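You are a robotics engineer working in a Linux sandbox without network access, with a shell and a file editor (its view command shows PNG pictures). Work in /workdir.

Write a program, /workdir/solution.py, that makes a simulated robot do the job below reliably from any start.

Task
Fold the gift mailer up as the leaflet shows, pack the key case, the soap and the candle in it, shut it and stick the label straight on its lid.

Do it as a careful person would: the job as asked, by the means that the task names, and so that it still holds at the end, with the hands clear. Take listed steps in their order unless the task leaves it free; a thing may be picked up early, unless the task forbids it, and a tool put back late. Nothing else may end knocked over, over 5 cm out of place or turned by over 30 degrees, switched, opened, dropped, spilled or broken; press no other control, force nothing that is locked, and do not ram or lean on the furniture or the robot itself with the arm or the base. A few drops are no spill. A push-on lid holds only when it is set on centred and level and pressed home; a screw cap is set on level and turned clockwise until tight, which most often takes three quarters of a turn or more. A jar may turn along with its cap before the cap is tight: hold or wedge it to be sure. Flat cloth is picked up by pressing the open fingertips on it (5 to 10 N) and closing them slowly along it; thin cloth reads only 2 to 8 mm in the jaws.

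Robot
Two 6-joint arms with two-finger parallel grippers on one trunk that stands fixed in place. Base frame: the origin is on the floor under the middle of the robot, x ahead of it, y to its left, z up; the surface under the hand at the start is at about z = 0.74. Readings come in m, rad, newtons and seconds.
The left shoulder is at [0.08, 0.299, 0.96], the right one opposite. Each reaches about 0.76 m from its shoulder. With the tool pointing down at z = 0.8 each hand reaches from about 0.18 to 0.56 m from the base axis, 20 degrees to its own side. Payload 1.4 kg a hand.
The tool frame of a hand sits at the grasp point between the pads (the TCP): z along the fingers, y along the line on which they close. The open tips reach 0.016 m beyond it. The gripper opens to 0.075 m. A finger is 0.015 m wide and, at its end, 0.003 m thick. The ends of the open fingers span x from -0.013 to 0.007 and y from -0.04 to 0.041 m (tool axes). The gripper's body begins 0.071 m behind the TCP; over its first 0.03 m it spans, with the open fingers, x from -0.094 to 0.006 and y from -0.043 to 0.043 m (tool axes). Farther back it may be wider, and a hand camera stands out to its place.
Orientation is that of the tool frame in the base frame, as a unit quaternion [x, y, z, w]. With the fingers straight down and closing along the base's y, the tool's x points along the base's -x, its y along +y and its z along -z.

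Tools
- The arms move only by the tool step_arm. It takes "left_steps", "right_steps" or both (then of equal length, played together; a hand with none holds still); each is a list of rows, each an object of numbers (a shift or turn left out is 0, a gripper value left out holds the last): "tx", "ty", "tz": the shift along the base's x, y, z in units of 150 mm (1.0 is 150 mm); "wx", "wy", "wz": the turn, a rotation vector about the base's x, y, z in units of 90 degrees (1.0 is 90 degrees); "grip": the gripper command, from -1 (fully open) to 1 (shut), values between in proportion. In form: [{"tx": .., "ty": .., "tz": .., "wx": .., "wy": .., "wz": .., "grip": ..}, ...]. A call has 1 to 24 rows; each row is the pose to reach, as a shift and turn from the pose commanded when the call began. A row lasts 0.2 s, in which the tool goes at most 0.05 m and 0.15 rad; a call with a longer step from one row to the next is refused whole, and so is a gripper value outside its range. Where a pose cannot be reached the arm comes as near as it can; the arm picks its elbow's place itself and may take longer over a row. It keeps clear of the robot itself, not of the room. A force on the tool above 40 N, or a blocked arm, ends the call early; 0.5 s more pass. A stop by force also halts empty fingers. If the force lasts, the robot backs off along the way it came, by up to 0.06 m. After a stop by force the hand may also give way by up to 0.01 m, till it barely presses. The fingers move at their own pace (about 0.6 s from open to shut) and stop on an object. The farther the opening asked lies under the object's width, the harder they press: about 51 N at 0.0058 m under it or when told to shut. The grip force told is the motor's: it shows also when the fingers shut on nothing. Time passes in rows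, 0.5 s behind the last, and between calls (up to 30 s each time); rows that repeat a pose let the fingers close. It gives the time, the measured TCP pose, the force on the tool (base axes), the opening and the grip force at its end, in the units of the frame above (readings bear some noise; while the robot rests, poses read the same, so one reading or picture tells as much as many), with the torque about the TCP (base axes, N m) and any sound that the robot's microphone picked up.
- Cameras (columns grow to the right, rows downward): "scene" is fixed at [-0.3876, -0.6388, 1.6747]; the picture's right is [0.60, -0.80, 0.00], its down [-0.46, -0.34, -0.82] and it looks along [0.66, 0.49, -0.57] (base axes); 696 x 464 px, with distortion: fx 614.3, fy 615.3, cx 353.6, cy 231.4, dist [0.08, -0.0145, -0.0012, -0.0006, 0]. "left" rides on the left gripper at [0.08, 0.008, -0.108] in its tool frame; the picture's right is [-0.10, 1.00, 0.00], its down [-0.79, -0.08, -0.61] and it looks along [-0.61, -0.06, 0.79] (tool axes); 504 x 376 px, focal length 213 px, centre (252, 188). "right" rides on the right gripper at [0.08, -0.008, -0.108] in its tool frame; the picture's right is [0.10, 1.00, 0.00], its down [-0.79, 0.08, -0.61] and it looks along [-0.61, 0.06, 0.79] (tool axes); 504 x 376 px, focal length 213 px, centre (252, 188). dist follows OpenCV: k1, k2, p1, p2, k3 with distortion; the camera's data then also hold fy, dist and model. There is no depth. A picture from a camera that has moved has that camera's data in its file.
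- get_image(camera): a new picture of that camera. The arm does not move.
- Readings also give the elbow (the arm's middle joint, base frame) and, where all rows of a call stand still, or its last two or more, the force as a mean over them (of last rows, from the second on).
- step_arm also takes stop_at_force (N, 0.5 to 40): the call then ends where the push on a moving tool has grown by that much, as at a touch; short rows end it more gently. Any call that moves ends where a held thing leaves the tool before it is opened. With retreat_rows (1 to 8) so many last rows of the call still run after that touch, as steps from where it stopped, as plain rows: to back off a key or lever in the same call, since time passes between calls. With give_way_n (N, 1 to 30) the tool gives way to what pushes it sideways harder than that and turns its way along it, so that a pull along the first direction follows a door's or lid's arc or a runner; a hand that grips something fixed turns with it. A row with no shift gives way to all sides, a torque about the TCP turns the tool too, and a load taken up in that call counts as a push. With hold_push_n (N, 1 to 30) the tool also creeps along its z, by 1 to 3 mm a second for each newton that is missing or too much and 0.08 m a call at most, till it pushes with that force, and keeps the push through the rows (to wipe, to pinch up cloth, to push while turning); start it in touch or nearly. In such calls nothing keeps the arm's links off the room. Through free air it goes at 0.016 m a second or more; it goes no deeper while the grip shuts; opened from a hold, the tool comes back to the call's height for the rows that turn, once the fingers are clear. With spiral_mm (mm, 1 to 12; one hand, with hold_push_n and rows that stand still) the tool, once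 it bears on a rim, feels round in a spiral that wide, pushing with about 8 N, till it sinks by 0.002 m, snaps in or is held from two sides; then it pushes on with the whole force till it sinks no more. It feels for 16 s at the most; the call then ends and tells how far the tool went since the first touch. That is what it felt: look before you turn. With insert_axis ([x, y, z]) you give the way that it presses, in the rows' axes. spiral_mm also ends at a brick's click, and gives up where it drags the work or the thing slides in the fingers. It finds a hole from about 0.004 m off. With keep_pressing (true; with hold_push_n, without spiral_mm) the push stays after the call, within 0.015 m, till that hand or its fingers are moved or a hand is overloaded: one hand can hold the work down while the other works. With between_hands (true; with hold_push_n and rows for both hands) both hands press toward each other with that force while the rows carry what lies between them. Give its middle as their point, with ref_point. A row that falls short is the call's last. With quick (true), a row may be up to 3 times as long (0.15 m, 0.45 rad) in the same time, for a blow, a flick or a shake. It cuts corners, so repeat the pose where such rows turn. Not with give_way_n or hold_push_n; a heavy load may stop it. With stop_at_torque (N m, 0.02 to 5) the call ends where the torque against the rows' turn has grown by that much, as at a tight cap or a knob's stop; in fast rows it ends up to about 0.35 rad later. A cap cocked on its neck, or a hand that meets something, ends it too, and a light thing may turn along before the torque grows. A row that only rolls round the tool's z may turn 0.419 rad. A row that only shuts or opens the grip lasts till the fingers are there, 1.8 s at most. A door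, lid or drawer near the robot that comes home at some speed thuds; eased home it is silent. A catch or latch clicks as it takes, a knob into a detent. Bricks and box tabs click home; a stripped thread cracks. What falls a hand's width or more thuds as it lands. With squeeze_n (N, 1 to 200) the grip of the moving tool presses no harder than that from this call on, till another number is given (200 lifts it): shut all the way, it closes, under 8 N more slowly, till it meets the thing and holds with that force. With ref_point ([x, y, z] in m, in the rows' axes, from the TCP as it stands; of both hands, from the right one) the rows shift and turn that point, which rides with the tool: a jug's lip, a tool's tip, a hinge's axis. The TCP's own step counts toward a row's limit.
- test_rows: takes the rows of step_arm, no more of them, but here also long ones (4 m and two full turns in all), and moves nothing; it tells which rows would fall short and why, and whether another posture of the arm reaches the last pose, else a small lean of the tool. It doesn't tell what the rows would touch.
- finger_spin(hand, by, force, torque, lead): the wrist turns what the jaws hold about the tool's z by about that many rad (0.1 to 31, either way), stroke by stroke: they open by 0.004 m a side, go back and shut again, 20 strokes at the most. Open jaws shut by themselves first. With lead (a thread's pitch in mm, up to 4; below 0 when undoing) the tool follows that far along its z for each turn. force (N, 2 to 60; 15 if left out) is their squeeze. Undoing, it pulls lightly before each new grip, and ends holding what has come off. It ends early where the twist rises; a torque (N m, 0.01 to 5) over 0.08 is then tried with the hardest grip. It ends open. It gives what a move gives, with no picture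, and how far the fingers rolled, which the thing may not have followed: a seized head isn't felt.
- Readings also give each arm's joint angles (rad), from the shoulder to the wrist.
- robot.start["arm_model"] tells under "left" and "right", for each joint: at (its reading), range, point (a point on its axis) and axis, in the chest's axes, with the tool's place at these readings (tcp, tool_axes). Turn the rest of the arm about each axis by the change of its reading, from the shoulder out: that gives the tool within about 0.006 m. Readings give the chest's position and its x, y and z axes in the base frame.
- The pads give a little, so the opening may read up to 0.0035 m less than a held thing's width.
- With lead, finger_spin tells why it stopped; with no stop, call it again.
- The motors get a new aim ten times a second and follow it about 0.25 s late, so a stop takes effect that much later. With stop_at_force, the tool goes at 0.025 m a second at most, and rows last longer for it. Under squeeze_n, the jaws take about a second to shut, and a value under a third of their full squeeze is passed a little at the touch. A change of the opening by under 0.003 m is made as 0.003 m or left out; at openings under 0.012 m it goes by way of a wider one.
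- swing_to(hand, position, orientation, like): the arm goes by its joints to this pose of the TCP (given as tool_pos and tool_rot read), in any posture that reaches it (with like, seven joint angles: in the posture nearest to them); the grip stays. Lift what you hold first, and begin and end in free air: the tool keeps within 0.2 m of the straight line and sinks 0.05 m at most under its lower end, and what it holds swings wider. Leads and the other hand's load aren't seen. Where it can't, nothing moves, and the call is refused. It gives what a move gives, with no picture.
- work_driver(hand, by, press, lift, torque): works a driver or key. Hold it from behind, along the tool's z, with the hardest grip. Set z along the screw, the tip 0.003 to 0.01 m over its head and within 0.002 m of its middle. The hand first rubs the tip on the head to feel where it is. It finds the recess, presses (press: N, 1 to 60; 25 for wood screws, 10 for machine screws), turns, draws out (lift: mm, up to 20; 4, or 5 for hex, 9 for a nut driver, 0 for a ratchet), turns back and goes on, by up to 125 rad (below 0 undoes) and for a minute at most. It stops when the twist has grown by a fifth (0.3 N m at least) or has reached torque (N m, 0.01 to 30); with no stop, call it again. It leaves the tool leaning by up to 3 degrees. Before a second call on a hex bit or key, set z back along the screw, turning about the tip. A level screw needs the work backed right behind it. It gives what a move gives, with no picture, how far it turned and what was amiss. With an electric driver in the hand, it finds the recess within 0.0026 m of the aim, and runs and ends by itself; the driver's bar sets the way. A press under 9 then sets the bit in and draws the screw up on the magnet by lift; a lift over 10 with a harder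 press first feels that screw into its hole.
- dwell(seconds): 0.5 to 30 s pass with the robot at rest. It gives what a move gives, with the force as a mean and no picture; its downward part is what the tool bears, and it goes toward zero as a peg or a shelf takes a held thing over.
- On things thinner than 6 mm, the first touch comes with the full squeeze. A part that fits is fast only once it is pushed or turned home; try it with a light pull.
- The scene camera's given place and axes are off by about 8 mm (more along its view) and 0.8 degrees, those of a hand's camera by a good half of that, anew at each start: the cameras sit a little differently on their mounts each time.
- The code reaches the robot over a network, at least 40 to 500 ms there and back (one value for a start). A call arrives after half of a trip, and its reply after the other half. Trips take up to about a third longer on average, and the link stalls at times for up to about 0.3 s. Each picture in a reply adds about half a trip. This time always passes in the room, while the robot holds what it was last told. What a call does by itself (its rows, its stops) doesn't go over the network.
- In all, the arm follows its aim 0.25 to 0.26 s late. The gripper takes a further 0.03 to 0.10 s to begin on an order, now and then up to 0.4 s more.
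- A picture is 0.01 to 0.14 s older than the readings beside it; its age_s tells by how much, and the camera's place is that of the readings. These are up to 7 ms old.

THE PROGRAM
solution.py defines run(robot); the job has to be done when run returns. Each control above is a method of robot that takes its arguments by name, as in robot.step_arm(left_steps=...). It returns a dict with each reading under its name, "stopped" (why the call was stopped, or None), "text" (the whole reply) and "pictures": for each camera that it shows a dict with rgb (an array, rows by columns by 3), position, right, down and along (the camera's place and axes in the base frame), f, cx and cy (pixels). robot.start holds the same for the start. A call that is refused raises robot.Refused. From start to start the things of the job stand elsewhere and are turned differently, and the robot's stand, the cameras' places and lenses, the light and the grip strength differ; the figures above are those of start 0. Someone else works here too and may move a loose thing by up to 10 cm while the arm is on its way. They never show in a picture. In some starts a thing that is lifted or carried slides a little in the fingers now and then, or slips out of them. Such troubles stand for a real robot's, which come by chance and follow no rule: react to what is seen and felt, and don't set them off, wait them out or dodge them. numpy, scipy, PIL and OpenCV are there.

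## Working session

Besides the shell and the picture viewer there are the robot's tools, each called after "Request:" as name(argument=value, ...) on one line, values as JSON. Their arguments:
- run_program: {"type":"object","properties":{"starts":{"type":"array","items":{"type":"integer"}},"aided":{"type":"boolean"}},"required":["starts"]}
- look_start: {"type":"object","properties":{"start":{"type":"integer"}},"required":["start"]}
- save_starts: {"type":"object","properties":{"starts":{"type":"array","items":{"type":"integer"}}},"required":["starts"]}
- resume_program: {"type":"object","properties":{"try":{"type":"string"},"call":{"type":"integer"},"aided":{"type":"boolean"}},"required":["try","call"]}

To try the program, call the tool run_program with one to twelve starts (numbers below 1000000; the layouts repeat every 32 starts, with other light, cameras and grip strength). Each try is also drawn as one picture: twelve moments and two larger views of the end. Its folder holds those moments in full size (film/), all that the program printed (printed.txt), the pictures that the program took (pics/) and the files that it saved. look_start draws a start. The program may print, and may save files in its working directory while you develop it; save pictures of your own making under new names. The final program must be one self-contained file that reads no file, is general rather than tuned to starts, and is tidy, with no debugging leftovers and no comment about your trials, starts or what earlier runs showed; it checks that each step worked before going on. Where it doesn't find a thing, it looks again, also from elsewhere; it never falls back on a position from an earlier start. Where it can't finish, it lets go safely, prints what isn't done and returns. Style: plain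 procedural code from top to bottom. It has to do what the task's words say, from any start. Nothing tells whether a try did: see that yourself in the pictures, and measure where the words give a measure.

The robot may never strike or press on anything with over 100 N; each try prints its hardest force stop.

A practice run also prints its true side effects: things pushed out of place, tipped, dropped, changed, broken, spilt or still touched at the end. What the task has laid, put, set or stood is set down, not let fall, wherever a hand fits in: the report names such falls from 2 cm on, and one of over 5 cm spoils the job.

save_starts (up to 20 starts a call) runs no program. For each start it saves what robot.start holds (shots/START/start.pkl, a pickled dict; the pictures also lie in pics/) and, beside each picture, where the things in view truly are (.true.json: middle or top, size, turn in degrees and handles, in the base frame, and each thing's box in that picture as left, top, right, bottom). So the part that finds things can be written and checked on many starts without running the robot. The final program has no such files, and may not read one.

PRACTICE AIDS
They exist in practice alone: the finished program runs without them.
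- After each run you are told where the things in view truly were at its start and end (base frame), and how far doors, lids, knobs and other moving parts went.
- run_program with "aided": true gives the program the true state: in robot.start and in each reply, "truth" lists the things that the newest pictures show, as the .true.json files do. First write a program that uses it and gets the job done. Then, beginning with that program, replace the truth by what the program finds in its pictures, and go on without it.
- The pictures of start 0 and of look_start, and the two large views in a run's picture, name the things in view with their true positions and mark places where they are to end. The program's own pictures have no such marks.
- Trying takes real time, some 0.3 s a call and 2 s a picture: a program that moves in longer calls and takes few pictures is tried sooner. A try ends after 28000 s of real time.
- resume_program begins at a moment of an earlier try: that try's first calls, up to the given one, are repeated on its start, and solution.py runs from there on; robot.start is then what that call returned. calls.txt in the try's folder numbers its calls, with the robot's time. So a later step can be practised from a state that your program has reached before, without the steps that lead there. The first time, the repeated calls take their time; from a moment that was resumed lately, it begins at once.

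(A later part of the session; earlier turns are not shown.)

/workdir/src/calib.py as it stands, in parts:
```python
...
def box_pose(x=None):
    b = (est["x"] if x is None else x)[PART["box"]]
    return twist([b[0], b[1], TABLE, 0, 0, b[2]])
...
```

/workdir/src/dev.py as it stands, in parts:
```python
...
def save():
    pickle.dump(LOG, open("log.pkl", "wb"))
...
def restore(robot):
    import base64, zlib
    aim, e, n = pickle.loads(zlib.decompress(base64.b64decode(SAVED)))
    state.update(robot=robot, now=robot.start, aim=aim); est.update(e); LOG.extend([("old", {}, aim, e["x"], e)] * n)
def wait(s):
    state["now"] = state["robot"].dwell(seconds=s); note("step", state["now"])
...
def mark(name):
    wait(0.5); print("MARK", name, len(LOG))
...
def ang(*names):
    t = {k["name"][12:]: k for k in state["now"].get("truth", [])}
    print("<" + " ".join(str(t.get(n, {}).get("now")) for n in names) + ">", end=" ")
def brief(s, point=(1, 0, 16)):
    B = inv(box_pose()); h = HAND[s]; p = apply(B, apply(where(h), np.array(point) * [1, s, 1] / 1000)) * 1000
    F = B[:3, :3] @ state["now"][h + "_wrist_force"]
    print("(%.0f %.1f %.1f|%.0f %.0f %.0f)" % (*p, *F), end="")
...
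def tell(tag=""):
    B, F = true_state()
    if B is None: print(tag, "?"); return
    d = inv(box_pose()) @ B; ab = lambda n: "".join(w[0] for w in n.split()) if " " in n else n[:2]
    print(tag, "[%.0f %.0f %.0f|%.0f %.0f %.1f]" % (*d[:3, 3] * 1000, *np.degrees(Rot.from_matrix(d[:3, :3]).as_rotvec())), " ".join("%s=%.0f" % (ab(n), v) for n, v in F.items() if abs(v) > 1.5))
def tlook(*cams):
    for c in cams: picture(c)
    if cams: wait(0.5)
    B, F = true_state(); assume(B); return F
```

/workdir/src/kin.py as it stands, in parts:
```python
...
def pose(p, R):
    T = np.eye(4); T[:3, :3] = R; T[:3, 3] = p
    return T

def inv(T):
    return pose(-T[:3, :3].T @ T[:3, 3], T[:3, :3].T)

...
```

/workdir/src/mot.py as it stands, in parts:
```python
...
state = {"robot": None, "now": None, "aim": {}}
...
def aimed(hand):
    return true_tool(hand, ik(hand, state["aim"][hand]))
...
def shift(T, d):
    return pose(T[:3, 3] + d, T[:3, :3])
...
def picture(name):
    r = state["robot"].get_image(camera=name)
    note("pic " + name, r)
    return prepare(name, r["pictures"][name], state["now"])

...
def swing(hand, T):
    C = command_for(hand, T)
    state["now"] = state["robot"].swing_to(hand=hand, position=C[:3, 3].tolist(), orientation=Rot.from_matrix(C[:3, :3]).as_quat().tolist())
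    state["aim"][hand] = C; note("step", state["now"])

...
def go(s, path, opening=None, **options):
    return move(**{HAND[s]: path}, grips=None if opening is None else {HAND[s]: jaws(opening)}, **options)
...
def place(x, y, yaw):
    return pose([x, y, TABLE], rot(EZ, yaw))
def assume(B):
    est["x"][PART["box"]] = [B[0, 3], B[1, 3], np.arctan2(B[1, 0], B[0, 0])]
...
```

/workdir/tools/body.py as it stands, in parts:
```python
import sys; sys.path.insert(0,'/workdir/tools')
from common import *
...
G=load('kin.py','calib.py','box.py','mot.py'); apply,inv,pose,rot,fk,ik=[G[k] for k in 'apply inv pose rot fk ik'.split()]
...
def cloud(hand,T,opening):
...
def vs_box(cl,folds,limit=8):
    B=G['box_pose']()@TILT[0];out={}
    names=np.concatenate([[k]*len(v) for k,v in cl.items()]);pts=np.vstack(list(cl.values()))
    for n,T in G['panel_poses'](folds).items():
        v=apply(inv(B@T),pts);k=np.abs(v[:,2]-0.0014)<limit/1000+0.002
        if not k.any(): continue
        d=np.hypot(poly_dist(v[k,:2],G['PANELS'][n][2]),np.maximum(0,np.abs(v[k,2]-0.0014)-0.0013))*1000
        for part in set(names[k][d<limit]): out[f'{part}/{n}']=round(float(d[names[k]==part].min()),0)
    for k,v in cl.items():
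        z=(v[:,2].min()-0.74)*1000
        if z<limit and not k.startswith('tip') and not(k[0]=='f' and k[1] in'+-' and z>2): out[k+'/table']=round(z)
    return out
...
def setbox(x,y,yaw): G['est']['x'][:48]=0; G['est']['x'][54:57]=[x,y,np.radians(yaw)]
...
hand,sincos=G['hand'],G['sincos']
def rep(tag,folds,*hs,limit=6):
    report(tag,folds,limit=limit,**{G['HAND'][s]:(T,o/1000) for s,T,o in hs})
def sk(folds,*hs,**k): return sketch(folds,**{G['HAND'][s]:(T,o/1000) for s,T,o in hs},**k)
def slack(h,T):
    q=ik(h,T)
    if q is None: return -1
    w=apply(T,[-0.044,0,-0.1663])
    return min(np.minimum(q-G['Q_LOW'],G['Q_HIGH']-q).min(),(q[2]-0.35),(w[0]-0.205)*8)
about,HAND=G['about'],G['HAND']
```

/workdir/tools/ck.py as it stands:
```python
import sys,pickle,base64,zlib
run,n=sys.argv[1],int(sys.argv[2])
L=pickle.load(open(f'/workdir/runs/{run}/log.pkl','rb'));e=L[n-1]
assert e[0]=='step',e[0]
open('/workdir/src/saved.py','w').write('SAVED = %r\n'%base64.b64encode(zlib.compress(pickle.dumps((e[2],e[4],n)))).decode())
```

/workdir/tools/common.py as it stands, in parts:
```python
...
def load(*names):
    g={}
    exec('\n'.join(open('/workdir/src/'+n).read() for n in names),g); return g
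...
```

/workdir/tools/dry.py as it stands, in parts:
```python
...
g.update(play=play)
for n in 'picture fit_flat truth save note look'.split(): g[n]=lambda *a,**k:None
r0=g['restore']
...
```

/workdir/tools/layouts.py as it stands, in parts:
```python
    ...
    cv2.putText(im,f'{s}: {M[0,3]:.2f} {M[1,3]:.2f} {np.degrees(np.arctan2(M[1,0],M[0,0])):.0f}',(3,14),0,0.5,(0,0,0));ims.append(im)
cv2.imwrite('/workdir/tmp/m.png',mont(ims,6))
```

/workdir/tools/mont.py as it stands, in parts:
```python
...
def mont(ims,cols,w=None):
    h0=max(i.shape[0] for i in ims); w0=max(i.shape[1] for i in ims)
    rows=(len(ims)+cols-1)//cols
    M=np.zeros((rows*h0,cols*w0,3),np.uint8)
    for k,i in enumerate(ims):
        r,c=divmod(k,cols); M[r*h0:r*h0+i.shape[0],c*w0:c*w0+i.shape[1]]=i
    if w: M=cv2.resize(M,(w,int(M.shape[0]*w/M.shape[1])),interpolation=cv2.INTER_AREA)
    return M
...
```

```bash
cd /workdir
cat > tmp/s0.py <<'E'
import sys; sys.path.insert(0,'/workdir/tools')
from body import *
back = lambda b: about([0, .0515, .0014], [-1, 0, 0], b)
setbox(.36,.04,-90);B=G['box_pose']()
def held(s,M,f,X=50,lean=42):
    B=G['box_pose']();return B@M@about([0,-.0515,.0014],[-1,0,0],f)@inv(B)@hand(s,(X,-99.5,1.4),0,lean,90)
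TILT[0]=back(88)
for P in (hand(-1,(10,100,12),0,40,-25),hand(-1,(110,105,50),0,35,-20),hand(-1,(230,110,130),0,25,-10),hand(-1,(260,20,200),0,10,0)):
    rep('out %.2f'%slack('left',P),{'back':88,'front':15},(-1,P,0),(1,held(1,back(88),15),0),limit=15)
TILT[0]=np.eye(4);F={'front':90,'back':90};ims=[]
for s in(-1,1):
  for e,n in((-1,'front'),(1,'back')):
    for a in(-15,0,40,75,104):
        sn,cs=sincos(a);r=35;off=4
        P=hand(s,(85+r*cs+off*sn,e*(51.5-r*sn+off*cs),35),180,-40,0)
        Fe=dict(F);Fe[HAND[s]+' '+n+' ear']=max(a,0)
        rep('%d %s %d %.2f'%(s,n,a,slack(HAND[s],P)),Fe,(s,P,0),(-s,held(-s,np.eye(4),90),0),limit=12)
        if s==-1 and e==1 and a in(0,104): ims+=sk(Fe,(s,P,0),(-s,held(-s,np.eye(4),90),0))
cv2.imwrite('/workdir/tmp/m.png',mont(ims,3))
E
python3 tmp/s0.py | sed 's/[LR]\[ f+\/front=0[^]]*\]//' | cut -c1-230
```

```text
out 0.37: L[ f+/back=13 f-/back=14 tip+/back=5 tip-/back=6]  gap 62 rail/tip-
out 0.26: L[ ]  gap 999 
out 0.12: L[ ]  gap 999 
out 0.28: L[ ]  gap 999 
-1 front -15 0.54: L[ f+/left front ear=12 f-/left front ear=5 tip+/left front ear=12 tip-/left front ear=8]  gap 999 
-1 front 0 0.55: L[ f+/left front ear=3 f-/left front ear=0 tip+/left front ear=3 tip-/left front ear=0]  gap 999 
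-1 front 40 0.52: L[ f+/left front ear=5 f-/left front ear=2 tip+/left front ear=0 tip-/left front ear=0]  gap 999 
-1 front 75 0.44: L[ f+/left front ear=6 f-/left front ear=5 tip+/left front ear=0 tip-/left front ear=0]  gap 999 
-1 front 104 0.36: L[ f+/left front ear=5 f-/left front ear=6 tip+/left front ear=0 tip-/left front ear=0]  gap 999 
-1 back -15 0.52: L[ f+/left back ear=5 f-/left back ear=12 tip+/left back ear=8 tip-/left back ear=12]  gap 999 
-1 back 0 0.53: L[ f+/left back ear=0 f-/left back ear=3 tip+/left back ear=0 tip-/left back ear=3]  gap 999 
-1 back 40 0.51: L[ f+/left back ear=2 f-/left back ear=5 tip+/left back ear=0 tip-/left back ear=0]  gap 999 
-1 back 75 0.45: L[ f+/left back ear=5 f-/left back ear=6 tip+/left back ear=0 tip-/left back ear=0]  gap 999 
-1 back 104 0.37: L[ f+/left back ear=6 f-/left back ear=5 rail/left wing=4 tip+/left back ear=0 tip-/left back ear=0]  gap 999 
1 front -15 0.12:  R[J6:0.12  f+/right front ear=5 f-/right front ear=12 tip+/right front ear=8 tip-/right front ear=12] gap 999 
1 front 0 0.14:  R[ f+/right front ear=0 f-/right front ear=3 tip+/right front ear=0 tip-/right front ear=3] gap 999 
1 front 40 0.14:  R[ f+/right front ear=2 f-/right front ear=5 tip+/right front ear=0 tip-/right front ear=0] gap 999 
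1 front 75 0.09:  R[J6:0.09  f+/right front ear=5 f-/right front ear=6 tip+/right front ear=0 tip-/right front ear=0] gap 999 
1 front 104 0.03:  R[J6:0.03  f+/right front ear=6 f-/right front ear=5 tip+/right front ear=0 tip-/right front ear=0] gap 999 
1 back -15 0.24:  R[ f+/right back ear=12 f-/right back ear=5 tip+/right back ear=12 tip-/right back ear=8] gap 999 
1 back 0 0.24:  R[ f+/right back ear=3 f-/right back ear=0 tip+/right back ear=3 tip-/right back ear=0] gap 999 
1 back 40 0.21:  R[ f+/right back ear=5 f-/right back ear=2 tip+/right back ear=0 tip-/right back ear=0] gap 999 
1 back 75 0.13:  R[ f+/right back ear=6 f-/right back ear=5 tip+/right back ear=0 tip-/right back ear=0] gap 999 
1 back 104 0.07:  R[J6:0.07  f+/right back ear=5 f-/right back ear=6 rail/right wing=3 tip+/right back ear=0 tip-/right back ear=0] gap 999 
```

View /workdir/tmp/m.png

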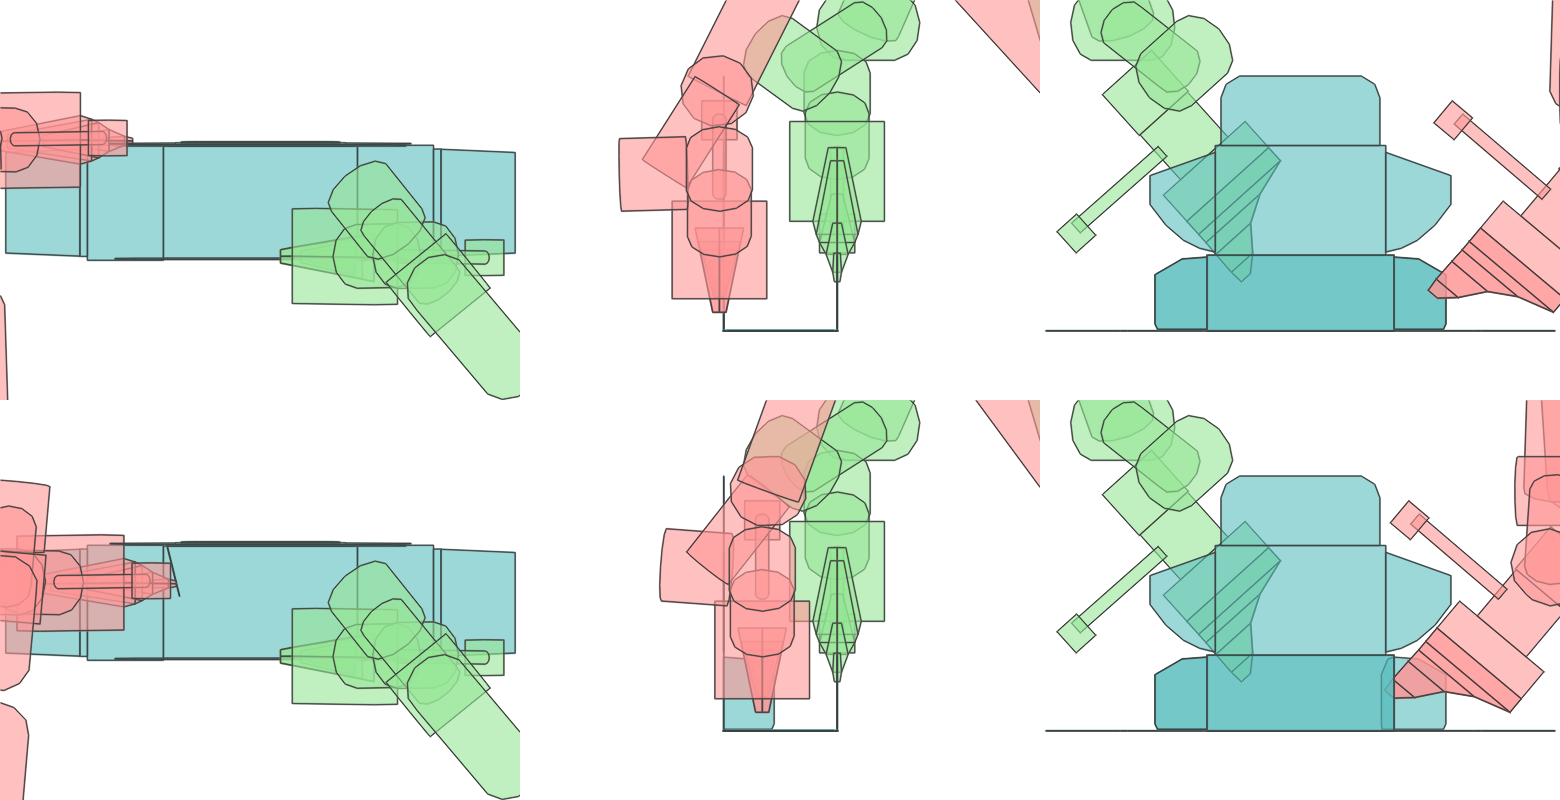

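```bash
cd /workdir && cat > tmp/s0.py <<'E'
import sys; sys.path.insert(0,'/workdir/tools')
from body import *
def held(s,X=50,lean=42): return hand(s,(X,-51.5,49.4),0,lean,0)
F={'front':90,'back':90,**{f'{h} {e} ear':90 for h in('left','right') for e in('front','back')}}
print('slack: pinch right wall with right hand (cam front), and left holder')
for x,y in((.36,.04),(.40,.0),(.40,-.08),(.36,-.08)):
  for yaw in(-90,-105,-120,-135):
    setbox(x,y,yaw)
    print(x,y,yaw,[round(float(min(slack('right',hand(1,(X,0,z),-90,l,0)) for X,z in((85,40),(72,80)))),2) for l in(20,30,40,50)],[round(float(slack('right',hand(1,(220,0,10),-90,l,-50))),2) for l in(0,20,35)],'holder',round(float(slack('left',held(-1))),2),
      'camback',[round(float(slack('right',hand(1,(85,0,45),90,l,0))),2) for l in(-10,-20)])
setbox(.38,.0,-110);Fp=dict(F,**{'right outer':90,'right top':90,'right inner':90});Fh=dict(Fp,**{'right inner':20});ims=[]
for cam,l,Y,z in((-90,35,0,45),(-90,45,5,45),(-90,40,0,30),(90,-15,-5,47),(90,-25,0,52)):
    rep(f'{cam} {l}',Fp,(1,hand(1,(85,Y,z),cam,l,0),8),(-1,held(-1),2),limit=15)
    rep(f'   open',Fh,(1,hand(1,(72,Y,z+5),cam,l,0),75),(-1,held(-1),2),limit=15)
ims+=sk(Fp,(1,hand(1,(85,0,45),-90,40,0),8),(-1,held(-1),2))+sk(Fp,(1,hand(1,(85,0,52),90,-25,0),8),(-1,held(-1),2))
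cv2.imwrite('/workdir/tmp/m.png',mont(ims,3))
E
python3 tmp/s0.py | sed 's/L\[ f+\/front=0[^]]*\]//; s/right //g' | cut -c1-250
```

```text
slack: pinch wall with hand (cam front), and left holder
0.36 0.04 -90 [0.93, 0.82, 0.58, 0.35] [0.67, 0.6, 0.33] holder 0.63 camback [-0.24, -0.2]
0.36 0.04 -105 [0.85, 0.66, 0.42, 0.21] [0.54, 0.16, -0.37] holder 0.64 camback [0.11, 0.18]
0.36 0.04 -120 [0.68, 0.54, 0.33, 0.13] [0.08, -0.72, -1.11] holder 0.24 camback [0.37, 0.18]
0.36 0.04 -135 [0.35, 0.24, 0.11, -0.04] [-0.91, -0.93, -1.15] holder -0.09 camback [0.33, 0.17]
0.4 0.0 -90 [0.96, 0.99, 0.82, 0.67] [0.68, 0.65, 0.53] holder 0.85 camback [-0.41, -0.37]
0.4 0.0 -105 [0.89, 0.98, 0.74, 0.53] [0.67, 0.36, 0.1] holder 0.72 camback [-0.06, -0.0]
0.4 0.0 -120 [0.79, 0.78, 0.65, 0.45] [0.28, -0.05, -0.95] holder 0.32 camback [0.29, 0.37]
0.4 0.0 -135 [0.51, 0.41, 0.3, 0.15] [-0.22, -1.07, -0.83] holder -0.02 camback [0.62, 0.49]
0.4 -0.08 -90 [0.98, 0.78, 0.6, 0.44] [0.52, 0.61, 0.58] holder 1.0 camback [-0.62, -0.59]
0.4 -0.08 -105 [0.92, 0.76, 0.62, 0.5] [0.68, 0.56, 0.27] holder 0.86 camback [-0.26, -0.2]
0.4 -0.08 -120 [0.9, 0.81, 0.65, 0.45] [0.43, -0.03, -0.5] holder 0.55 camback [0.11, 0.19]
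0.4 -0.08 -135 [0.7, 0.6, 0.5, 0.36] [-0.22, -2.78, -2.3] holder 0.17 camback [0.46, 0.49]
0.36 -0.08 -90 [0.81, 0.63, 0.46, 0.31] [0.61, 0.61, 0.56] holder 0.83 camback [-0.55, -0.51]
0.36 -0.08 -105 [0.77, 0.63, 0.42, 0.21] [0.7, 0.33, -0.02] holder 0.88 camback [-0.17, -0.1]
0.36 -0.08 -120 [0.76, 0.54, 0.33, 0.13] [0.11, -0.35, -0.85] holder 0.62 camback [0.2, 0.18]
0.36 -0.08 -135 [0.62, 0.46, 0.29, 0.13] [-0.54, -2.08, -2.1] holder 0.24 camback [0.33, 0.17]
-90 35:  R[ f+/lid=6 f+/back ear=9 f+/front ear=3 f+/inner=0 f+/outer=6 f+/top=0 f+/wing=6 f-/lid=13 f-/back ear=9 f-/front ear=3 f-/inner=6 f-/outer=0 f-/top=1 f-/wing=6 rail/lid=15 rail/wing=15 tip+/back ear=3 tip+/front ear=3 tip+/inner=0 tip+/out
   open:  R[ f+/lid=6 f+/inner=2 f+/tuck=15 f-/wing=6 rail/lid=15 rail/wing=15 tip+/inner=0] gap 40 rail/j5
-90 45:  R[ f+/back ear=7 f+/front ear=3 f+/inner=0 f+/outer=6 f+/top=0 f-/back ear=7 f-/front ear=3 f-/inner=6 f-/outer=0 f-/top=1 tip+/back ear=3 tip+/front ear=3 tip+/inner=0 tip+/outer=6 tip+/top=1 tip-/back ear=3 tip-/front ear=3 tip-/inner=6 ti
   open:  R[ f+/inner=0 tip+/inner=0] gap 32 rail/j5
-90 40:  R[ f+/front=8 f+/lid=15 f+/back ear=3 f+/front ear=3 f+/inner=0 f+/outer=6 f+/top=0 f+/wing=15 f-/front=9 f-/back ear=3 f-/front ear=3 f-/inner=6 f-/outer=0 f-/top=1 f-/wing=15 rail/front=13 rail/front ear=15 rail/inner=13 rail/outer=13 rail
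   open:  R[ f+/front=11 f+/lid=15 f+/inner=0 f-/wing=15 tip+/inner=0] gap 26 rail/j5
90 -15:  R[ camera/tuck=0 f+/front=4 f+/back ear=11 f+/front ear=3 f+/inner=6 f+/outer=0 f+/top=1 f-/front=1 f-/back ear=11 f-/front ear=3 f-/inner=0 f-/outer=6 f-/top=0 stalk/tuck=12 tip+/back ear=5 tip+/front ear=3 tip+/inner=6 tip+/outer=0 tip+/to
   open:  R[ camera/tuck=0 f-/front=4 f-/inner=4 stalk/tuck=8 tip-/inner=0] gap 24 rail/j5
90 -25:  R[ camera/tuck=11 f+/front=4 f+/back ear=14 f+/front ear=3 f+/inner=6 f+/outer=0 f+/top=1 f-/front=0 f-/back ear=14 f-/front ear=3 f-/inner=0 f-/outer=6 f-/top=0 tip+/back ear=3 tip+/front ear=3 tip+/inner=6 tip+/outer=0 tip+/top=3 tip-/back
   open:  R[ camera/tuck=11 f-/front=2 f-/inner=5 tip-/inner=0] gap 17 rail/j5
```

View /workdir/tmp/m.png

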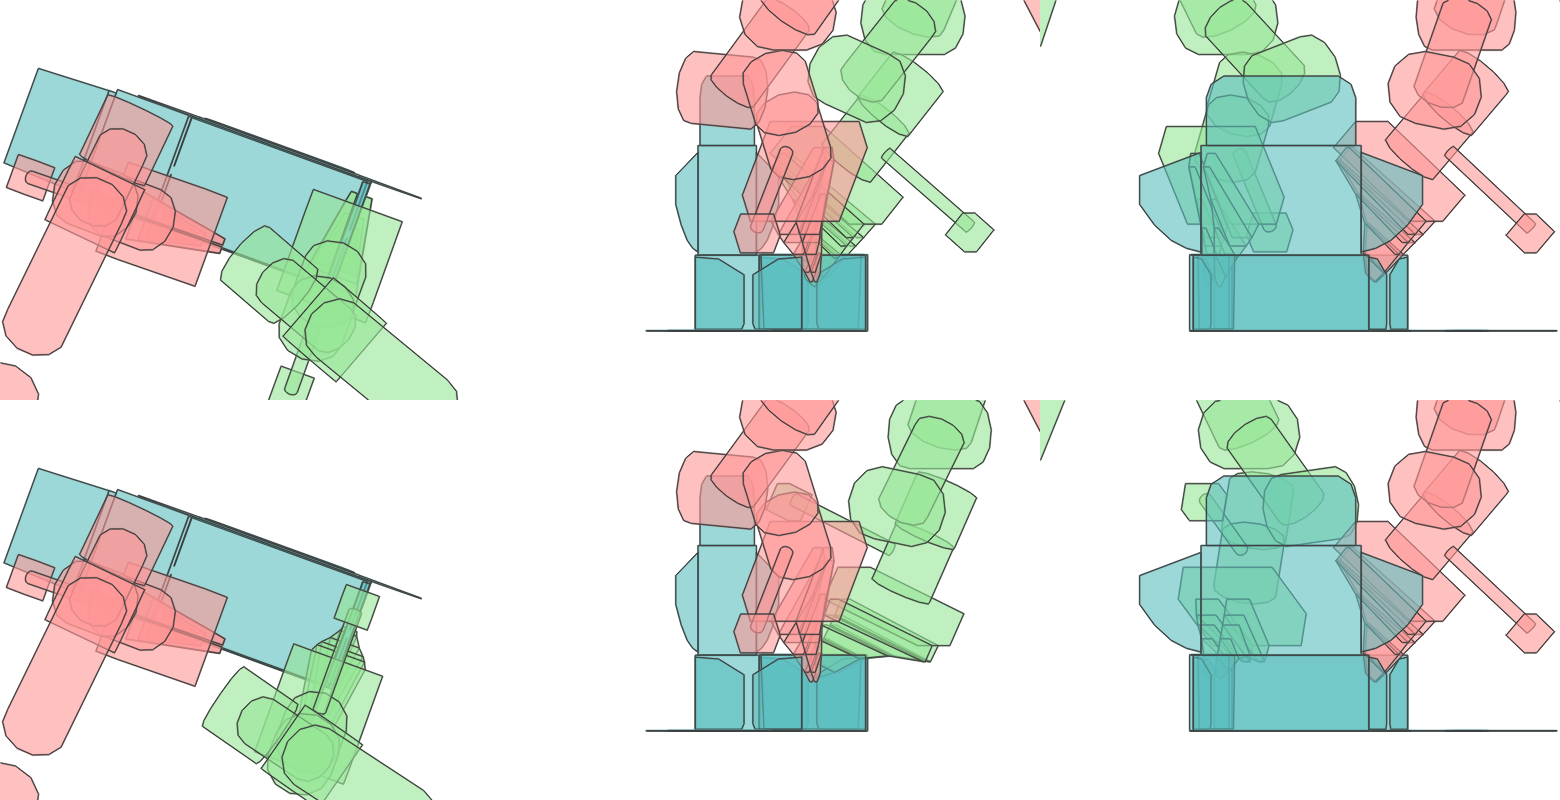

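```bash
cd /workdir && python3 tools/ck.py 031_start9 97 && python3 - <<'E'
import pickle
L=pickle.load(open('/workdir/runs/031_start9/log.pkl','rb'));print(len(L),[e[0] for e in L[-5:]])
E
tail -6 runs/031_start9/calls.txt | cut -c1-150; python3 tools/ck.py 031_start9 100
cat > src/p1.py <<'E'
back = lambda b: about([0, .0515, .0014], [-1, 0, 0], b)
front = lambda f: about([0, -.0515, .0014], [-1, 0, 0], f)
def away(s): return hand(s, (230, -20, 200), -90, 10, -10)
def ears(s):
    for e in (-1, 1):
        def P(a, r=35, z=35):
            sn, cs = sincos(a)
            return hand(s, (85 + r * cs + 4 * sn, e * (51.5 - r * sn + 4 * cs), z), 180 - 20 * (e < 0 or min(1, max(0, a / 80))), -40, 0, (4, 0, 15))
        go(s, [P(-10, 90, 110), P(-18, 65, 35), P(-18)], 0)
        go(s, [P(a) for a in (0, 25, 50, 75, 90, 103)], step=0.008); brief(s, (4, 0, 15)); tell("ear")
        go(s, [P(70), P(40, 70, 45), P(20, 90, 110)]); tell()
def run(robot):
  try:
    restore(robot); globals()["CHECK"] = True
    B = box_pose(); grip = inv(B @ back(88) @ front(15)) @ aimed("right")
    go(-1, [hand(-1, (10, 100, 12), 0, 40, -25), hand(-1, (110, 105, 50), 0, 35, -20), hand(-1, (230, 105, 130), -10, 25, -5), away(-1)]); tell("free")
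    go(1, [shift(B @ back(b) @ front(f) @ grip, [0, 0, 0.004]) for b, f in ((60, 30), (30, 60), (0, 85))], step=0.015); tell("down")
    for f in (90, 100, 106, 90):
        T = B @ front(f) @ grip; go(1, T, step=0.008, turn=0.06); brief(1); tell(f)
    picture("scene"); picture("left"); tlook("right"); mark("walls")
    ears(-1); picture("left"); go(-1, away(-1))
    A = aimed("right"); go(1, A, 40); go(1, [A @ pose([0, 0, -0.05], np.eye(3)), away(1)]); tlook("scene"); tell("released")
    H = hand(-1, (50, -51.5, 49), 0, 42, 0)
    go(-1, [H @ pose([0, 0, -0.06], np.eye(3)), H], 45); go(-1, H, 0); print(state["now"]["left_opening"]); tlook("left")
    ears(1); picture("right"); go(1, away(1)); tlook("scene"); mark("ears"); tell()
  finally: save()
E
tools/b.sh kin.py calib.py box.py mot.py dev.py saved.py p1.py; sed -i "s/'picture fit_flat truth save note look'/'picture fit_flat truth save note look tell tlook'/" tools/dry.py; python3 tools/dry.py
```

```text
100 ['test', 'step', 'pic scene', 'test', 'step']
95 115.7 s step_arm
96 115.9 s test_rows
97 116.8 s step_arm
98 116.9 s get_image
99 117.2 s test_rows
100 118.3 s step_arm
built
line 510 left slack 0.00 row 19/19 J6:0.00 
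       ears(-1); picture("left"); go(-1, away(-1))
line 510 left slack -0.00 row 4/11 J6:-0.00 
       ears(-1); picture("left"); go(-1, away(-1))
line 510 left slack 0.00 row 2/6 J6:0.00 
       ears(-1); picture("left"); go(-1, away(-1))
line 510 left slack -0.00 row 11/14 J6:-0.00 
       ears(-1); picture("left"); go(-1, away(-1))
line 510 left slack -0.00 row 1/5 J6:-0.00 
       ears(-1); picture("left"); go(-1, away(-1))
line 514 right slack -0.00 row 19/19 J6:-0.00 
       ears(1); picture("right"); go(1, away(1)); tlook("scene"); mark("ears"); tell()
line 514 right slack -0.00 row 3/13 J6:-0.00 
       ears(1); picture("right"); go(1, away(1)); tlook("scene"); mark("ears"); tell()
line 514 right slack -0.00 row 4/8 J6:-0.00 
       ears(1); picture("right"); go(1, away(1)); tlook("scene"); mark("ears"); tell()
line 514 right slack -0.00 row 7/14 J6:-0.00 
       ears(1); picture("right"); go(1, away(1)); tlook("scene"); mark("ears"); tell()
line 514 right slack -0.00 row 4/7 J6:-0.00 
       ears(1); picture("right"); go(1, away(1)); tlook("scene"); mark("ears"); tell()
dry done
```

```bash
cd /workdir && cat > tmp/s0.py <<'E'
import sys; sys.path.insert(0,'/workdir/tools')
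from body import *
F={'front':90,'back':90}
for x,y,yaw in((.37,.04,-90),(.37,.0,-90),(.37,.04,-100)):
  setbox(x,y,yaw);print(x,y,yaw)
  for cam,lean,tilt in((180,-40,0),(180,-40,-12),(180,-40,12),(195,-40,-12),(195,-40,-20),(210,-40,-25),(180,-48,0),(180,-30,0)):
    o=[]
    for a in(-15,40,104):
        sn,cs=sincos(a);P=hand(1,(85+35*cs+4*sn,51.5-35*sn+4*cs,35),cam,lean,tilt,(4,0,15))
        v=vs_box(cloud('right',P,0),dict(F,**{'right back ear':max(a,0)}),25)
        o.append('%.2f w%.0f e%.0f t%.0f'%(slack('right',P),min([d for k,d in v.items() if 'wing' in k or 'lid' in k or 'tuck' in k]+[25]),min([d for k,d in v.items() if 'ear' in k and k[0]!='t']+[25]),min([d for k,d in v.items() if 'outer' in k or 'inner' in k]+[25])))
    print('  ',cam,lean,tilt,o)
setbox(.37,.04,-90)
for cam,lean,tilt in((0,50,0),(-30,50,0),(-45,48,0),(-20,45,0)):
    o=[]
    for a in(-15,0,40,104):
        sn,cs=sincos(a);P=hand(1,(85+35*cs+3*sn,-(51.5-35*sn+3*cs),40),cam,lean,tilt,(-4,0,15))
        v=vs_box(cloud('right',P,0),dict(F,**{'right front ear':max(a,0)}),25)
        o.append('%.2f w%.0f e%.0f t%.0f'%(slack('right',P),min([d for k,d in v.items() if 'wing' in k or 'lid' in k or k.endswith('/front')]+[25]),min([d for k,d in v.items() if 'ear' in k and k[0]!='t']+[25]),min([d for k,d in v.items() if 'outer' in k or 'inner' in k or 'table' in k]+[25])))
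    print('front',cam,lean,tilt,o)
E
python3 tmp/s0.py
```

```text
0.37 0.04 -90
   180 -40 0 ['0.25 w25 e4 t18', '0.22 w25 e3 t13', '0.09 w6 e7 t13']
   180 -40 -12 ['0.25 w25 e1 t21', '0.22 w25 e1 t12', '0.09 w4 e7 t12']
   180 -40 12 ['0.26 w25 e8 t17', '0.23 w25 e5 t12', '0.10 w10 e6 t12']
   195 -40 -12 ['0.60 w25 e4 t25', '0.57 w25 e3 t18', '0.44 w0 e6 t12']
   195 -40 -20 ['0.60 w25 e2 t24', '0.57 w23 e3 t17', '0.44 w0 e7 t12']
   210 -40 -25 ['0.74 w25 e6 t25', '0.74 w21 e5 t19', '0.76 w0 e7 t10']
   180 -48 0 ['0.27 w25 e5 t10', '0.24 w25 e4 t0', '0.09 w17 e8 t0']
   180 -30 0 ['0.22 w22 e5 t25', '0.18 w19 e2 t25', '0.07 w1 e5 t25']
0.37 0.0 -90
   180 -40 0 ['0.39 w25 e4 t18', '0.37 w25 e3 t13', '0.23 w6 e7 t13']
   180 -40 -12 ['0.39 w25 e1 t21', '0.36 w25 e1 t12', '0.23 w4 e7 t12']
   180 -40 12 ['0.39 w25 e8 t17', '0.37 w25 e5 t12', '0.24 w10 e6 t12']
   195 -40 -12 ['0.74 w25 e4 t25', '0.72 w25 e3 t18', '0.58 w0 e6 t12']
   195 -40 -20 ['0.74 w25 e2 t24', '0.72 w23 e3 t17', '0.58 w0 e7 t12']
   210 -40 -25 ['0.73 w25 e6 t25', '0.73 w21 e5 t19', '0.74 w0 e7 t10']
   180 -48 0 ['0.43 w25 e5 t10', '0.41 w25 e4 t0', '0.25 w17 e8 t0']
   180 -30 0 ['0.34 w22 e5 t25', '0.31 w19 e2 t25', '0.19 w1 e5 t25']
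0.37 0.04 -100
   180 -40 0 ['0.03 w25 e4 t18', '-0.03 w25 e3 t13', '-0.17 w6 e7 t13']
   180 -40 -12 ['0.04 w25 e1 t21', '-0.02 w25 e1 t12', '-0.15 w4 e7 t12']
   180 -40 12 ['0.04 w25 e8 t17', '-0.02 w25 e5 t12', '-0.17 w10 e6 t12']
   195 -40 -12 ['0.39 w25 e4 t25', '0.33 w25 e3 t18', '0.20 w0 e6 t12']
   195 -40 -20 ['0.39 w25 e2 t24', '0.33 w23 e3 t17', '0.20 w0 e7 t12']
   210 -40 -25 ['0.75 w25 e6 t25', '0.69 w21 e5 t19', '0.55 w0 e7 t10']
   180 -48 0 ['0.02 w25 e5 t10', '-0.04 w25 e4 t0', '-0.19 w17 e8 t0']
   180 -30 0 ['0.01 w22 e5 t25', '-0.04 w19 e2 t25', '-0.17 w1 e5 t25']
front 0 50 0 ['0.55 w25 e5 t25', '0.59 w25 e0 t25', '0.70 w25 e0 t25', '0.78 w24 e0 t25']
front -30 50 0 ['0.28 w25 e8 t25', '0.30 w25 e0 t25', '0.40 w25 e1 t25', '0.52 w16 e0 t25']
front -45 48 0 ['0.20 w25 e7 t25', '0.27 w25 e0 t25', '0.38 w25 e0 t25', '0.51 w8 e0 t25']
front -20 45 0 ['0.41 w25 e7 t25', '0.44 w25 e0 t25', '0.54 w25 e0 t25', '0.66 w20 e0 t25']
```

```bash
cd /workdir && cat > src/p1.py <<'E'
back = lambda b: about([0, .0515, .0014], [-1, 0, 0], b)
front = lambda f: about([0, -.0515, .0014], [-1, 0, 0], f)
def away(s): return hand(s, (230, -20, 200), -90, 10, -10)
def carry(s, B1, lift=0.004):
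    A = aimed(HAND[s]); T = B1 @ inv(box_pose()) @ A
    go(s, [shift(A, [0, 0, lift]), shift(T, [0, 0, lift]), T], step=0.015); assume(B1)
def ears(s):
    def P(e, a, r=35, z=37):
        sn, cs = sincos(a)
        return hand(s, (85 + r * cs + 3 * sn, e * (51.5 - r * sn + 3 * cs), z), 180, -40, 12 * e, (4, 0, 15))
    swing(HAND[s], P(-1, -10, 110, 130))
    for e in (-1, 1):
        go(s, [P(e, -12, 85, 60), P(e, -18, 65), P(e, -18)], 0)
        go(s, [P(e, a) for a in (0, 25, 50, 75, 90, 103)], step=0.008); brief(s, (4, 0, 15)); tell("ear")
        go(s, [P(e, 70), P(e, 30, 70, 50)]); tell()
    go(s, P(1, 10, 130, 130))
def run(robot):
  try:
    restore(robot); globals()["CHECK"] = True
    B = box_pose(); grip = inv(B @ back(88) @ front(15)) @ aimed("right")
    go(-1, [hand(-1, (10, 100, 12), 0, 40, -25), hand(-1, (110, 105, 50), 0, 35, -20), hand(-1, (230, 105, 130), -10, 25, -5), away(-1)]); tell("free")
    go(1, [shift(B @ back(b) @ front(f) @ grip, [0, 0, 0.004]) for b, f in ((60, 30), (30, 60), (0, 85))], step=0.015); tell("down")
    for f in (90, 100, 106, 90):
        T = B @ front(f) @ grip; go(1, T, step=0.008, turn=0.06); brief(1); tell(f)
    tlook("scene"); carry(1, place(0.38, 0.04, -97)); picture("left"); tlook("scene"); mark("walls")
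    ears(-1); picture("left"); swing("left", away(-1))
    A = aimed("right"); go(1, A, 40); go(1, [A @ pose([0, 0, -0.05], np.eye(3)), away(1)]); tlook("scene"); tell("released")
    H = hand(-1, (50, -51.5, 49), 0, 42, 0)
    go(-1, [H @ pose([0, 0, -0.06], np.eye(3)), H], 45); go(-1, H, 0); print(state["now"]["left_opening"]); tlook("scene")
    carry(-1, place(0.38, 0.04, -80)); tlook("scene")
    ears(1); picture("right"); swing("right", away(1)); tlook("scene"); mark("ears"); tell()
  finally: save()
E
tools/b.sh kin.py calib.py box.py mot.py dev.py saved.py p1.py; python3 tools/dry.py
```

```text
built
line 515 left slack 0.05 row 3/3 J4:0.05 
       ears(-1); picture("left"); swing("left", away(-1))
dry done
```

Request:
resume_program(try="031_start9", call=100, aided=true)

```text
start 9: the program ran to its end; ended at 193 s after 73 calls; force stops 0; side effects: none; picture: runs/032_start9/film.png
truly, at the start (base frame, m): gift mailer middle [0.353, 0.012, 0.741], turned -91.0 degrees; key case middle [0.653, 0.314, 0.748], turned 112.0 degrees; gift mailer inside top [0.357, 0.012, 0.743], turned -91.0 degrees; soap middle [0.425, 0.365, 0.748], turned 13.0 degrees; candle middle [0.485, 0.252, 0.749], turned -59.0 degrees; label middle [0.29, -0.354, 0.815], turned -105.0 degrees; label feeder middle [0.327, -0.364, 0.777], turned -105.0 degrees; gift mailer left inner wall middle [0.359, 0.21, 0.741], turned to -0.0 degrees (shut 90.0, open 0.0); gift mailer left wall top middle [0.358, 0.173, 0.741], turned to -0.0 degrees (shut 90.0, open 0.0); gift mailer left outer wall middle [0.357, 0.135, 0.741], turned to -0.0 degrees (shut 90.0, open 0.0); gift mailer left front ear middle [0.272, 0.122, 0.741], turned to -0.0 degrees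 (shut 90.0, open 0.0); gift mailer left back ear middle [0.441, 0.118, 0.741], turned to 0.0 degrees (shut 90.0, open 0.0); gift mailer front wall middle [0.268, 0.014, 0.741], turned to 0.0 degrees (shut 90.0, open 0.0); gift mailer left lid wing middle [0.526, 0.11, 0.741], turned to 0.0 degrees (shut 90.0, open 0.0); gift mailer back wall middle [0.44, 0.01, 0.741], turned to -0.0 degrees (shut 90.0, open 0.0); gift mailer right inner wall middle [0.348, -0.186, 0.741], turned to -0.0 degrees (shut 90.0, open 0.0)
truly, at the end (base frame, m): gift mailer middle [0.387, 0.043, 0.741], turned -97.0 degrees; key case middle [0.653, 0.314, 0.748], turned 112.0 degrees; gift mailer inside top [0.391, 0.043, 0.743], turned -97.0 degrees; soap middle [0.425, 0.365, 0.748], turned 13.0 degrees; candle middle [0.495, 0.25, 0.749], turned -53.0 degrees; label middle [0.29, -0.354, 0.815], turned -105.0 degrees; gift mailer front wall middle [0.316, 0.053, 0.769], turned to 53.3 degrees (shut 90.0, open 0.0); gift mailer left front ear middle [0.344, 0.15, 0.778], turned to 49.4 degrees (shut 90.0, open 0.0); gift mailer left outer wall middle [0.403, 0.165, 0.742], turned to 0.1 degrees (shut 90.0, open 0.0); gift mailer right front ear middle [0.303, -0.054, 0.768], turned to 1.2 degrees (shut 90.0, open 0.0); gift mailer left wall top middle [0.408, 0.203, 0.742], turned to -0.1 degrees (shut 90.0, open 0.0); gift mailer back wall middle [0.462, 0.033, 0.767], turned to 46.3 degrees (shut 90.0, open 0.0); gift mailer left back ear middle [0.475, 0.14, 0.765], turned to 0.2 degrees (shut 90.0, open 0.0); gift mailer left inner wall middle [0.413, 0.239, 0.742], turned to 0.2 degrees (shut 90.0, open 0.0); gift mailer right outer wall middle [0.372, -0.079, 0.742], turned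 to 0.4 degrees (shut 90.0, open 0.0); gift mailer right back ear middle [0.447, -0.073, 0.766], turned to 1.3 degrees (shut 90.0, open 0.0)
truly, parts that move: gift mailer left inner wall turns from 90 (shut) to 0 (open) degrees: -0 at the start, -8.2 to 13.1 on the way, 0.2 at the end; gift mailer left wall top turns from 90 (shut) to 0 (open) degrees: -0 at the start, -8.6 to 13 on the way, -0.1 at the end; gift mailer left outer wall turns from 90 (shut) to 0 (open) degrees: -0 at the start, -6.8 to 8.1 on the way, 0.1 at the end; gift mailer left front ear turns from 90 (shut) to 0 (open) degrees: -0 at the start, -0 to 100 on the way, 49.4 at the end; gift mailer left back ear turns from 90 (shut) to 0 (open) degrees: 0 at the start, 0 to 0.3 on the way, 0.2 at the end; gift mailer front wall turns from 90 (shut) to 0 (open) degrees: 0 at the start, -0.1 to 103.2 on the way, 53.3 at the end; gift mailer left lid wing turns from 90 (shut) to 0 (open) degrees: 0 at the start, 0 to 0.5 on the way, 0.4 at the end; gift mailer back wall turns from 90 (shut) to 0 (open) degrees: -0 at the start, -0.1 to 100.7 on the way, 46.3 at the end
free [-1 59 55|-70 0 -0.3] fr=34 ba=68 li=2
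down [1 4 5|-5 0 -0.2] fr=80 ba=46 li=2
(43 -52.9 53.4|1 -2 2)90 [1 4 2|-2 0 -0.3] fr=88 ba=46 li=2
(43 -45.1 52.8|0 -3 3)100 [0 5 2|-2 0 -0.6] fr=97 ba=46
(43 -40.0 52.6|-0 -3 3)106 [-0 4 2|-2 0 -0.4] fr=103 ba=46
(42 -54.3 52.6|-2 3 -0)90 [0 4 2|-1 1 -0.2] fr=88 ba=46
MARK walls 120
(-81 -16.9 35.9|-2 2 -1)ear [7 8 2|-1 -0 -2.3] lfe=100 fr=87 ba=46
 [6 6 1|-1 0 -1.9] lfe=50 fr=87 ba=46
(-80 16.6 36.9|-1 3 -2)ear [5 5 1|-1 0 -1.6] lfe=50 fr=87 ba=46
 [6 5 1|-1 0 -1.6] lfe=50 fr=87 ba=46
released [0 0 0|-18 0 0.0] lfe=49 fr=87 ba=46
0.0
JOINT LIMIT right [0.25, 0.45, 2.78, -0.56, 0.98, 2.07]
JOINT LIMIT right [0.35, 0.48, 2.71, -0.58, 1.03, 2.18]
JOINT LIMIT right [0.34, 0.48, 2.69, -0.55, 1.02, 2.1]
JOINT LIMIT right [0.32, 0.49, 2.67, -0.53, 1.02, 2.14]
JOINT LIMIT right [0.31, 0.5, 2.64, -0.5, 1.01, 2.13]
JOINT LIMIT right [0.3, 0.51, 2.61, -0.48, 1.01, 2.12]
JOINT LIMIT right [0.31, 0.52, 2.58, -0.46, 1.01, 2.13]
JOINT LIMIT right [0.31, 0.53, 2.55, -0.44, 1.01, 2.13]
JOINT LIMIT right [0.33, 0.54, 2.52, -0.44, 1.02, 2.15]
JOINT LIMIT right [0.34, 0.55, 2.5, -0.43, 1.02, 2.16]
JOINT LIMIT right [0.35, 0.56, 2.48, -0.43, 1.03, 2.18]
JOINT LIMIT right [0.37, 0.56, 2.47, -0.43, 1.04, 2.19]
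JOINT LIMIT right [0.39, 0.57, 2.46, -0.44, 1.05, 2.21]
(80 -22.5 35.5|1 -2 2)ear [-0 0 0|0 0 0.0] lfe=49 fr=53 ba=46
JOINT LIMIT right [0.36, 0.56, 2.48, -0.43, 1.04, 2.11]
JOINT LIMIT right [0.33, 0.55, 2.5, -0.43, 1.02, 2.16]
JOINT LIMIT right [0.25, 0.5, 2.53, -0.37, 0.98, 2.07]
 [-0 0 0|0 0 0.0] lfe=49 fr=53 ba=46
JOINT LIMIT right [0.22, 0.73, 2.0, 0.33, 0.83, 2.08]
JOINT LIMIT right [0.24, 0.72, 2.02, 0.3, 0.84, 2.1]
JOINT LIMIT right [0.25, 0.72, 2.02, 0.29, 0.84, 2.12]
JOINT LIMIT right [0.26, 0.72, 2.02, 0.27, 0.84, 2.14]
JOINT LIMIT right [0.28, 0.73, 2.01, 0.26, 0.84, 2.17]
(81 11.7 39.4|0 -2 0)ear [-0 0 0|0 0 -0.0] lfe=49 fr=53 ba=46
JOINT LIMIT right [0.23, 0.73, 2.01, 0.31, 0.83, 2.09]
 [-0 0 0|0 0 0.1] lfe=49 fr=53 ba=46
MARK ears 173
 [0 0 0|0 -0 0.0] lfe=49 fr=53 ba=46
```

```bash
cd /workdir
python3 tools/ck.py 032_start9 120
cat > src/p2.py <<'E'
def run(robot):
  try:
    restore(robot); s = -1; e = -1
    def P(a, r=35, z=37):
        sn, cs = sincos(a)
        return hand(s, (85 + r * cs + 3 * sn, e * (51.5 - r * sn + 3 * cs), z), 180, -40, np.interp(a, [80, 140], [-12, 14]), (4, 0, 15))
    def A(): ang("left front ear")
    swing(HAND[s], P(-10, 110, 130)); go(s, [P(-12, 85, 60), P(-18, 65), P(-18)], 0); picture("left")
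    low = -18
    for top, hold in ((30, 0), (60, 0), (60, 15), (60, 0), (100, 0), (100, 15), (130, 0), (150, 0), (170, 0), (170, 15)):
        go(s, [P(a) for a in np.linspace(low, top, 8)], step=0.008); print(top, hold, end=" "); A(); brief(s, (4, 0, 15))
        if hold: wait(hold); A()
        low = top * 0.5 - 20
        go(s, [P(a) for a in np.linspace(top, low, 6)], step=0.02); print("free", end=""); A(); wait(5); A(); print()
    wait(30); A(); picture("left")
  finally: save()
E
tools/b.sh kin.py calib.py box.py mot.py dev.py saved.py p2.py
```

```text
built
```

Request:
resume_program(try="032_start9", call=120, aided=true)

```text
start 9: the program ran to its end; ended at 326 s after 38 calls; force stops 0; side effects: gift box front is still touched; picture: runs/033_start9/film.png
truly, at the start (base frame, m): gift mailer middle [0.353, 0.012, 0.741], turned -91.0 degrees; key case middle [0.653, 0.314, 0.748], turned 112.0 degrees; gift mailer inside top [0.357, 0.012, 0.743], turned -91.0 degrees; soap middle [0.425, 0.365, 0.748], turned 13.0 degrees; candle middle [0.485, 0.252, 0.749], turned -59.0 degrees; label middle [0.29, -0.354, 0.815], turned -105.0 degrees; label feeder middle [0.327, -0.364, 0.777], turned -105.0 degrees; gift mailer left inner wall middle [0.359, 0.21, 0.741], turned to -0.0 degrees (shut 90.0, open 0.0); gift mailer left wall top middle [0.358, 0.173, 0.741], turned to -0.0 degrees (shut 90.0, open 0.0); gift mailer left outer wall middle [0.357, 0.135, 0.741], turned to -0.0 degrees (shut 90.0, open 0.0); gift mailer left front ear middle [0.272, 0.122, 0.741], turned to -0.0 degrees (shut 90.0, open 0.0); gift mailer left back ear middle [0.441, 0.118, 0.741], turned to 0.0 degrees (shut 90.0, open 0.0);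 gift mailer front wall middle [0.268, 0.014, 0.741], turned to 0.0 degrees (shut 90.0, open 0.0); gift mailer left lid wing middle [0.526, 0.11, 0.741], turned to 0.0 degrees (shut 90.0, open 0.0); gift mailer back wall middle [0.44, 0.01, 0.741], turned to -0.0 degrees (shut 90.0, open 0.0); gift mailer right inner wall middle [0.348, -0.186, 0.741], turned to -0.0 degrees (shut 90.0, open 0.0)
truly, at the end (base frame, m): gift mailer middle [0.376, 0.046, 0.743], turned -98.0 degrees; key case middle [0.653, 0.314, 0.748], turned 112.0 degrees; gift mailer inside top [0.38, 0.045, 0.744], turned -98.0 degrees; soap middle [0.425, 0.365, 0.748], turned 13.0 degrees; candle middle [0.491, 0.251, 0.749], turned -55.0 degrees; label middle [0.29, -0.354, 0.815], turned -105.0 degrees; gift mailer left front ear middle [0.359, 0.132, 0.777], turned to 95.6 degrees (shut 90.0, open 0.0); gift mailer left outer wall middle [0.394, 0.168, 0.743], turned to -0.0 degrees (shut 90.0, open 0.0); gift mailer right front ear middle [0.31, -0.053, 0.777], turned to 1.0 degrees (shut 90.0, open 0.0); gift mailer front wall middle [0.325, 0.053, 0.778], turned to 88.2 degrees (shut 90.0, open 0.0); gift mailer left wall top middle [0.399, 0.205, 0.743], turned to -0.1 degrees (shut 90.0, open 0.0); gift mailer left inner wall middle [0.405, 0.242, 0.743], turned to 0.1 degrees (shut 90.0, open 0.0); gift mailer left back ear middle [0.466, 0.142, 0.765], turned to 0.2 degrees (shut 90.0, open 0.0); gift mailer right outer wall middle [0.359, -0.076, 0.743], turned to 0.4 degrees (shut 90.0, open 0.0); gift mailer right wall top middle [0.353, -0.113, 0.743], turned to 0.1 degrees (shut 90.0, open 0.0); gift mailer right back ear middle [0.435, -0.071, 0.765], turned to 1.1 degrees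 (shut 90.0, open 0.0)
truly, parts that move: gift mailer left inner wall turns from 90 (shut) to 0 (open) degrees: -0 at the start, -0 to 0.2 on the way, 0.1 at the end; gift mailer left wall top turns from 90 (shut) to 0 (open) degrees: -0 at the start, -0.1 to -0 on the way, -0.1 at the end; gift mailer left outer wall turns from 90 (shut) to 0 (open) degrees: -0 at the start, -0.1 to -0 on the way, -0 at the end; gift mailer left front ear turns from 90 (shut) to 0 (open) degrees: -0 at the start, -0 to 162.6 on the way, 95.6 at the end; gift mailer left back ear turns from 90 (shut) to 0 (open) degrees: 0 at the start, 0 to 0.3 on the way, 0.2 at the end; gift mailer front wall turns from 90 (shut) to 0 (open) degrees: 0 at the start, 0 to 103.2 on the way, 88.2 at the end; gift mailer left lid wing turns from 90 (shut) to 0 (open) degrees: 0 at the start, 0 to 0.5 on the way, 0.5 at the end; gift mailer back wall turns from 90 (shut) to 0 (open) degrees: -0 at the start, -0 to 83.6 on the way, 45.9 at the end
30 0 <12.8> (-115 -42.4 36.6|-1 -3 2)free<1.4> <1.4> 
60 0 <42.2> (-107 -27.6 35.2|-2 -2 1)free<18.4> <18.4> 
60 15 <51.0> (-106 -24.1 35.0|-1 -2 1)<50.7> free<27.7> <27.7> 
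60 0 <50.5> (-106 -25.3 34.6|-3 -0 -1)free<27.8> <27.8> 
100 0 <95.1> (-85 -16.3 34.5|-1 -2 3)free<47.2> <47.2> 
100 15 <98.0> (-83 -15.4 36.1|-2 -2 2)<98.1> free<57.5> <57.5> 
130 0 <127.1> (-66 -20.8 36.1|-2 -2 1)free<65.0> <65.0> 
150 0 <145.7> (-57 -29.6 35.1|-1 2 -1)free<74.3> <74.3> 
170 0 <162.6> (-51 -40.1 36.6|-2 3 -2)free<83.9> <83.8> 
170 15 <160.7> (-52 -39.6 35.8|-1 1 -1)<160.6> free<95.7> <95.6> 
<95.6>
```

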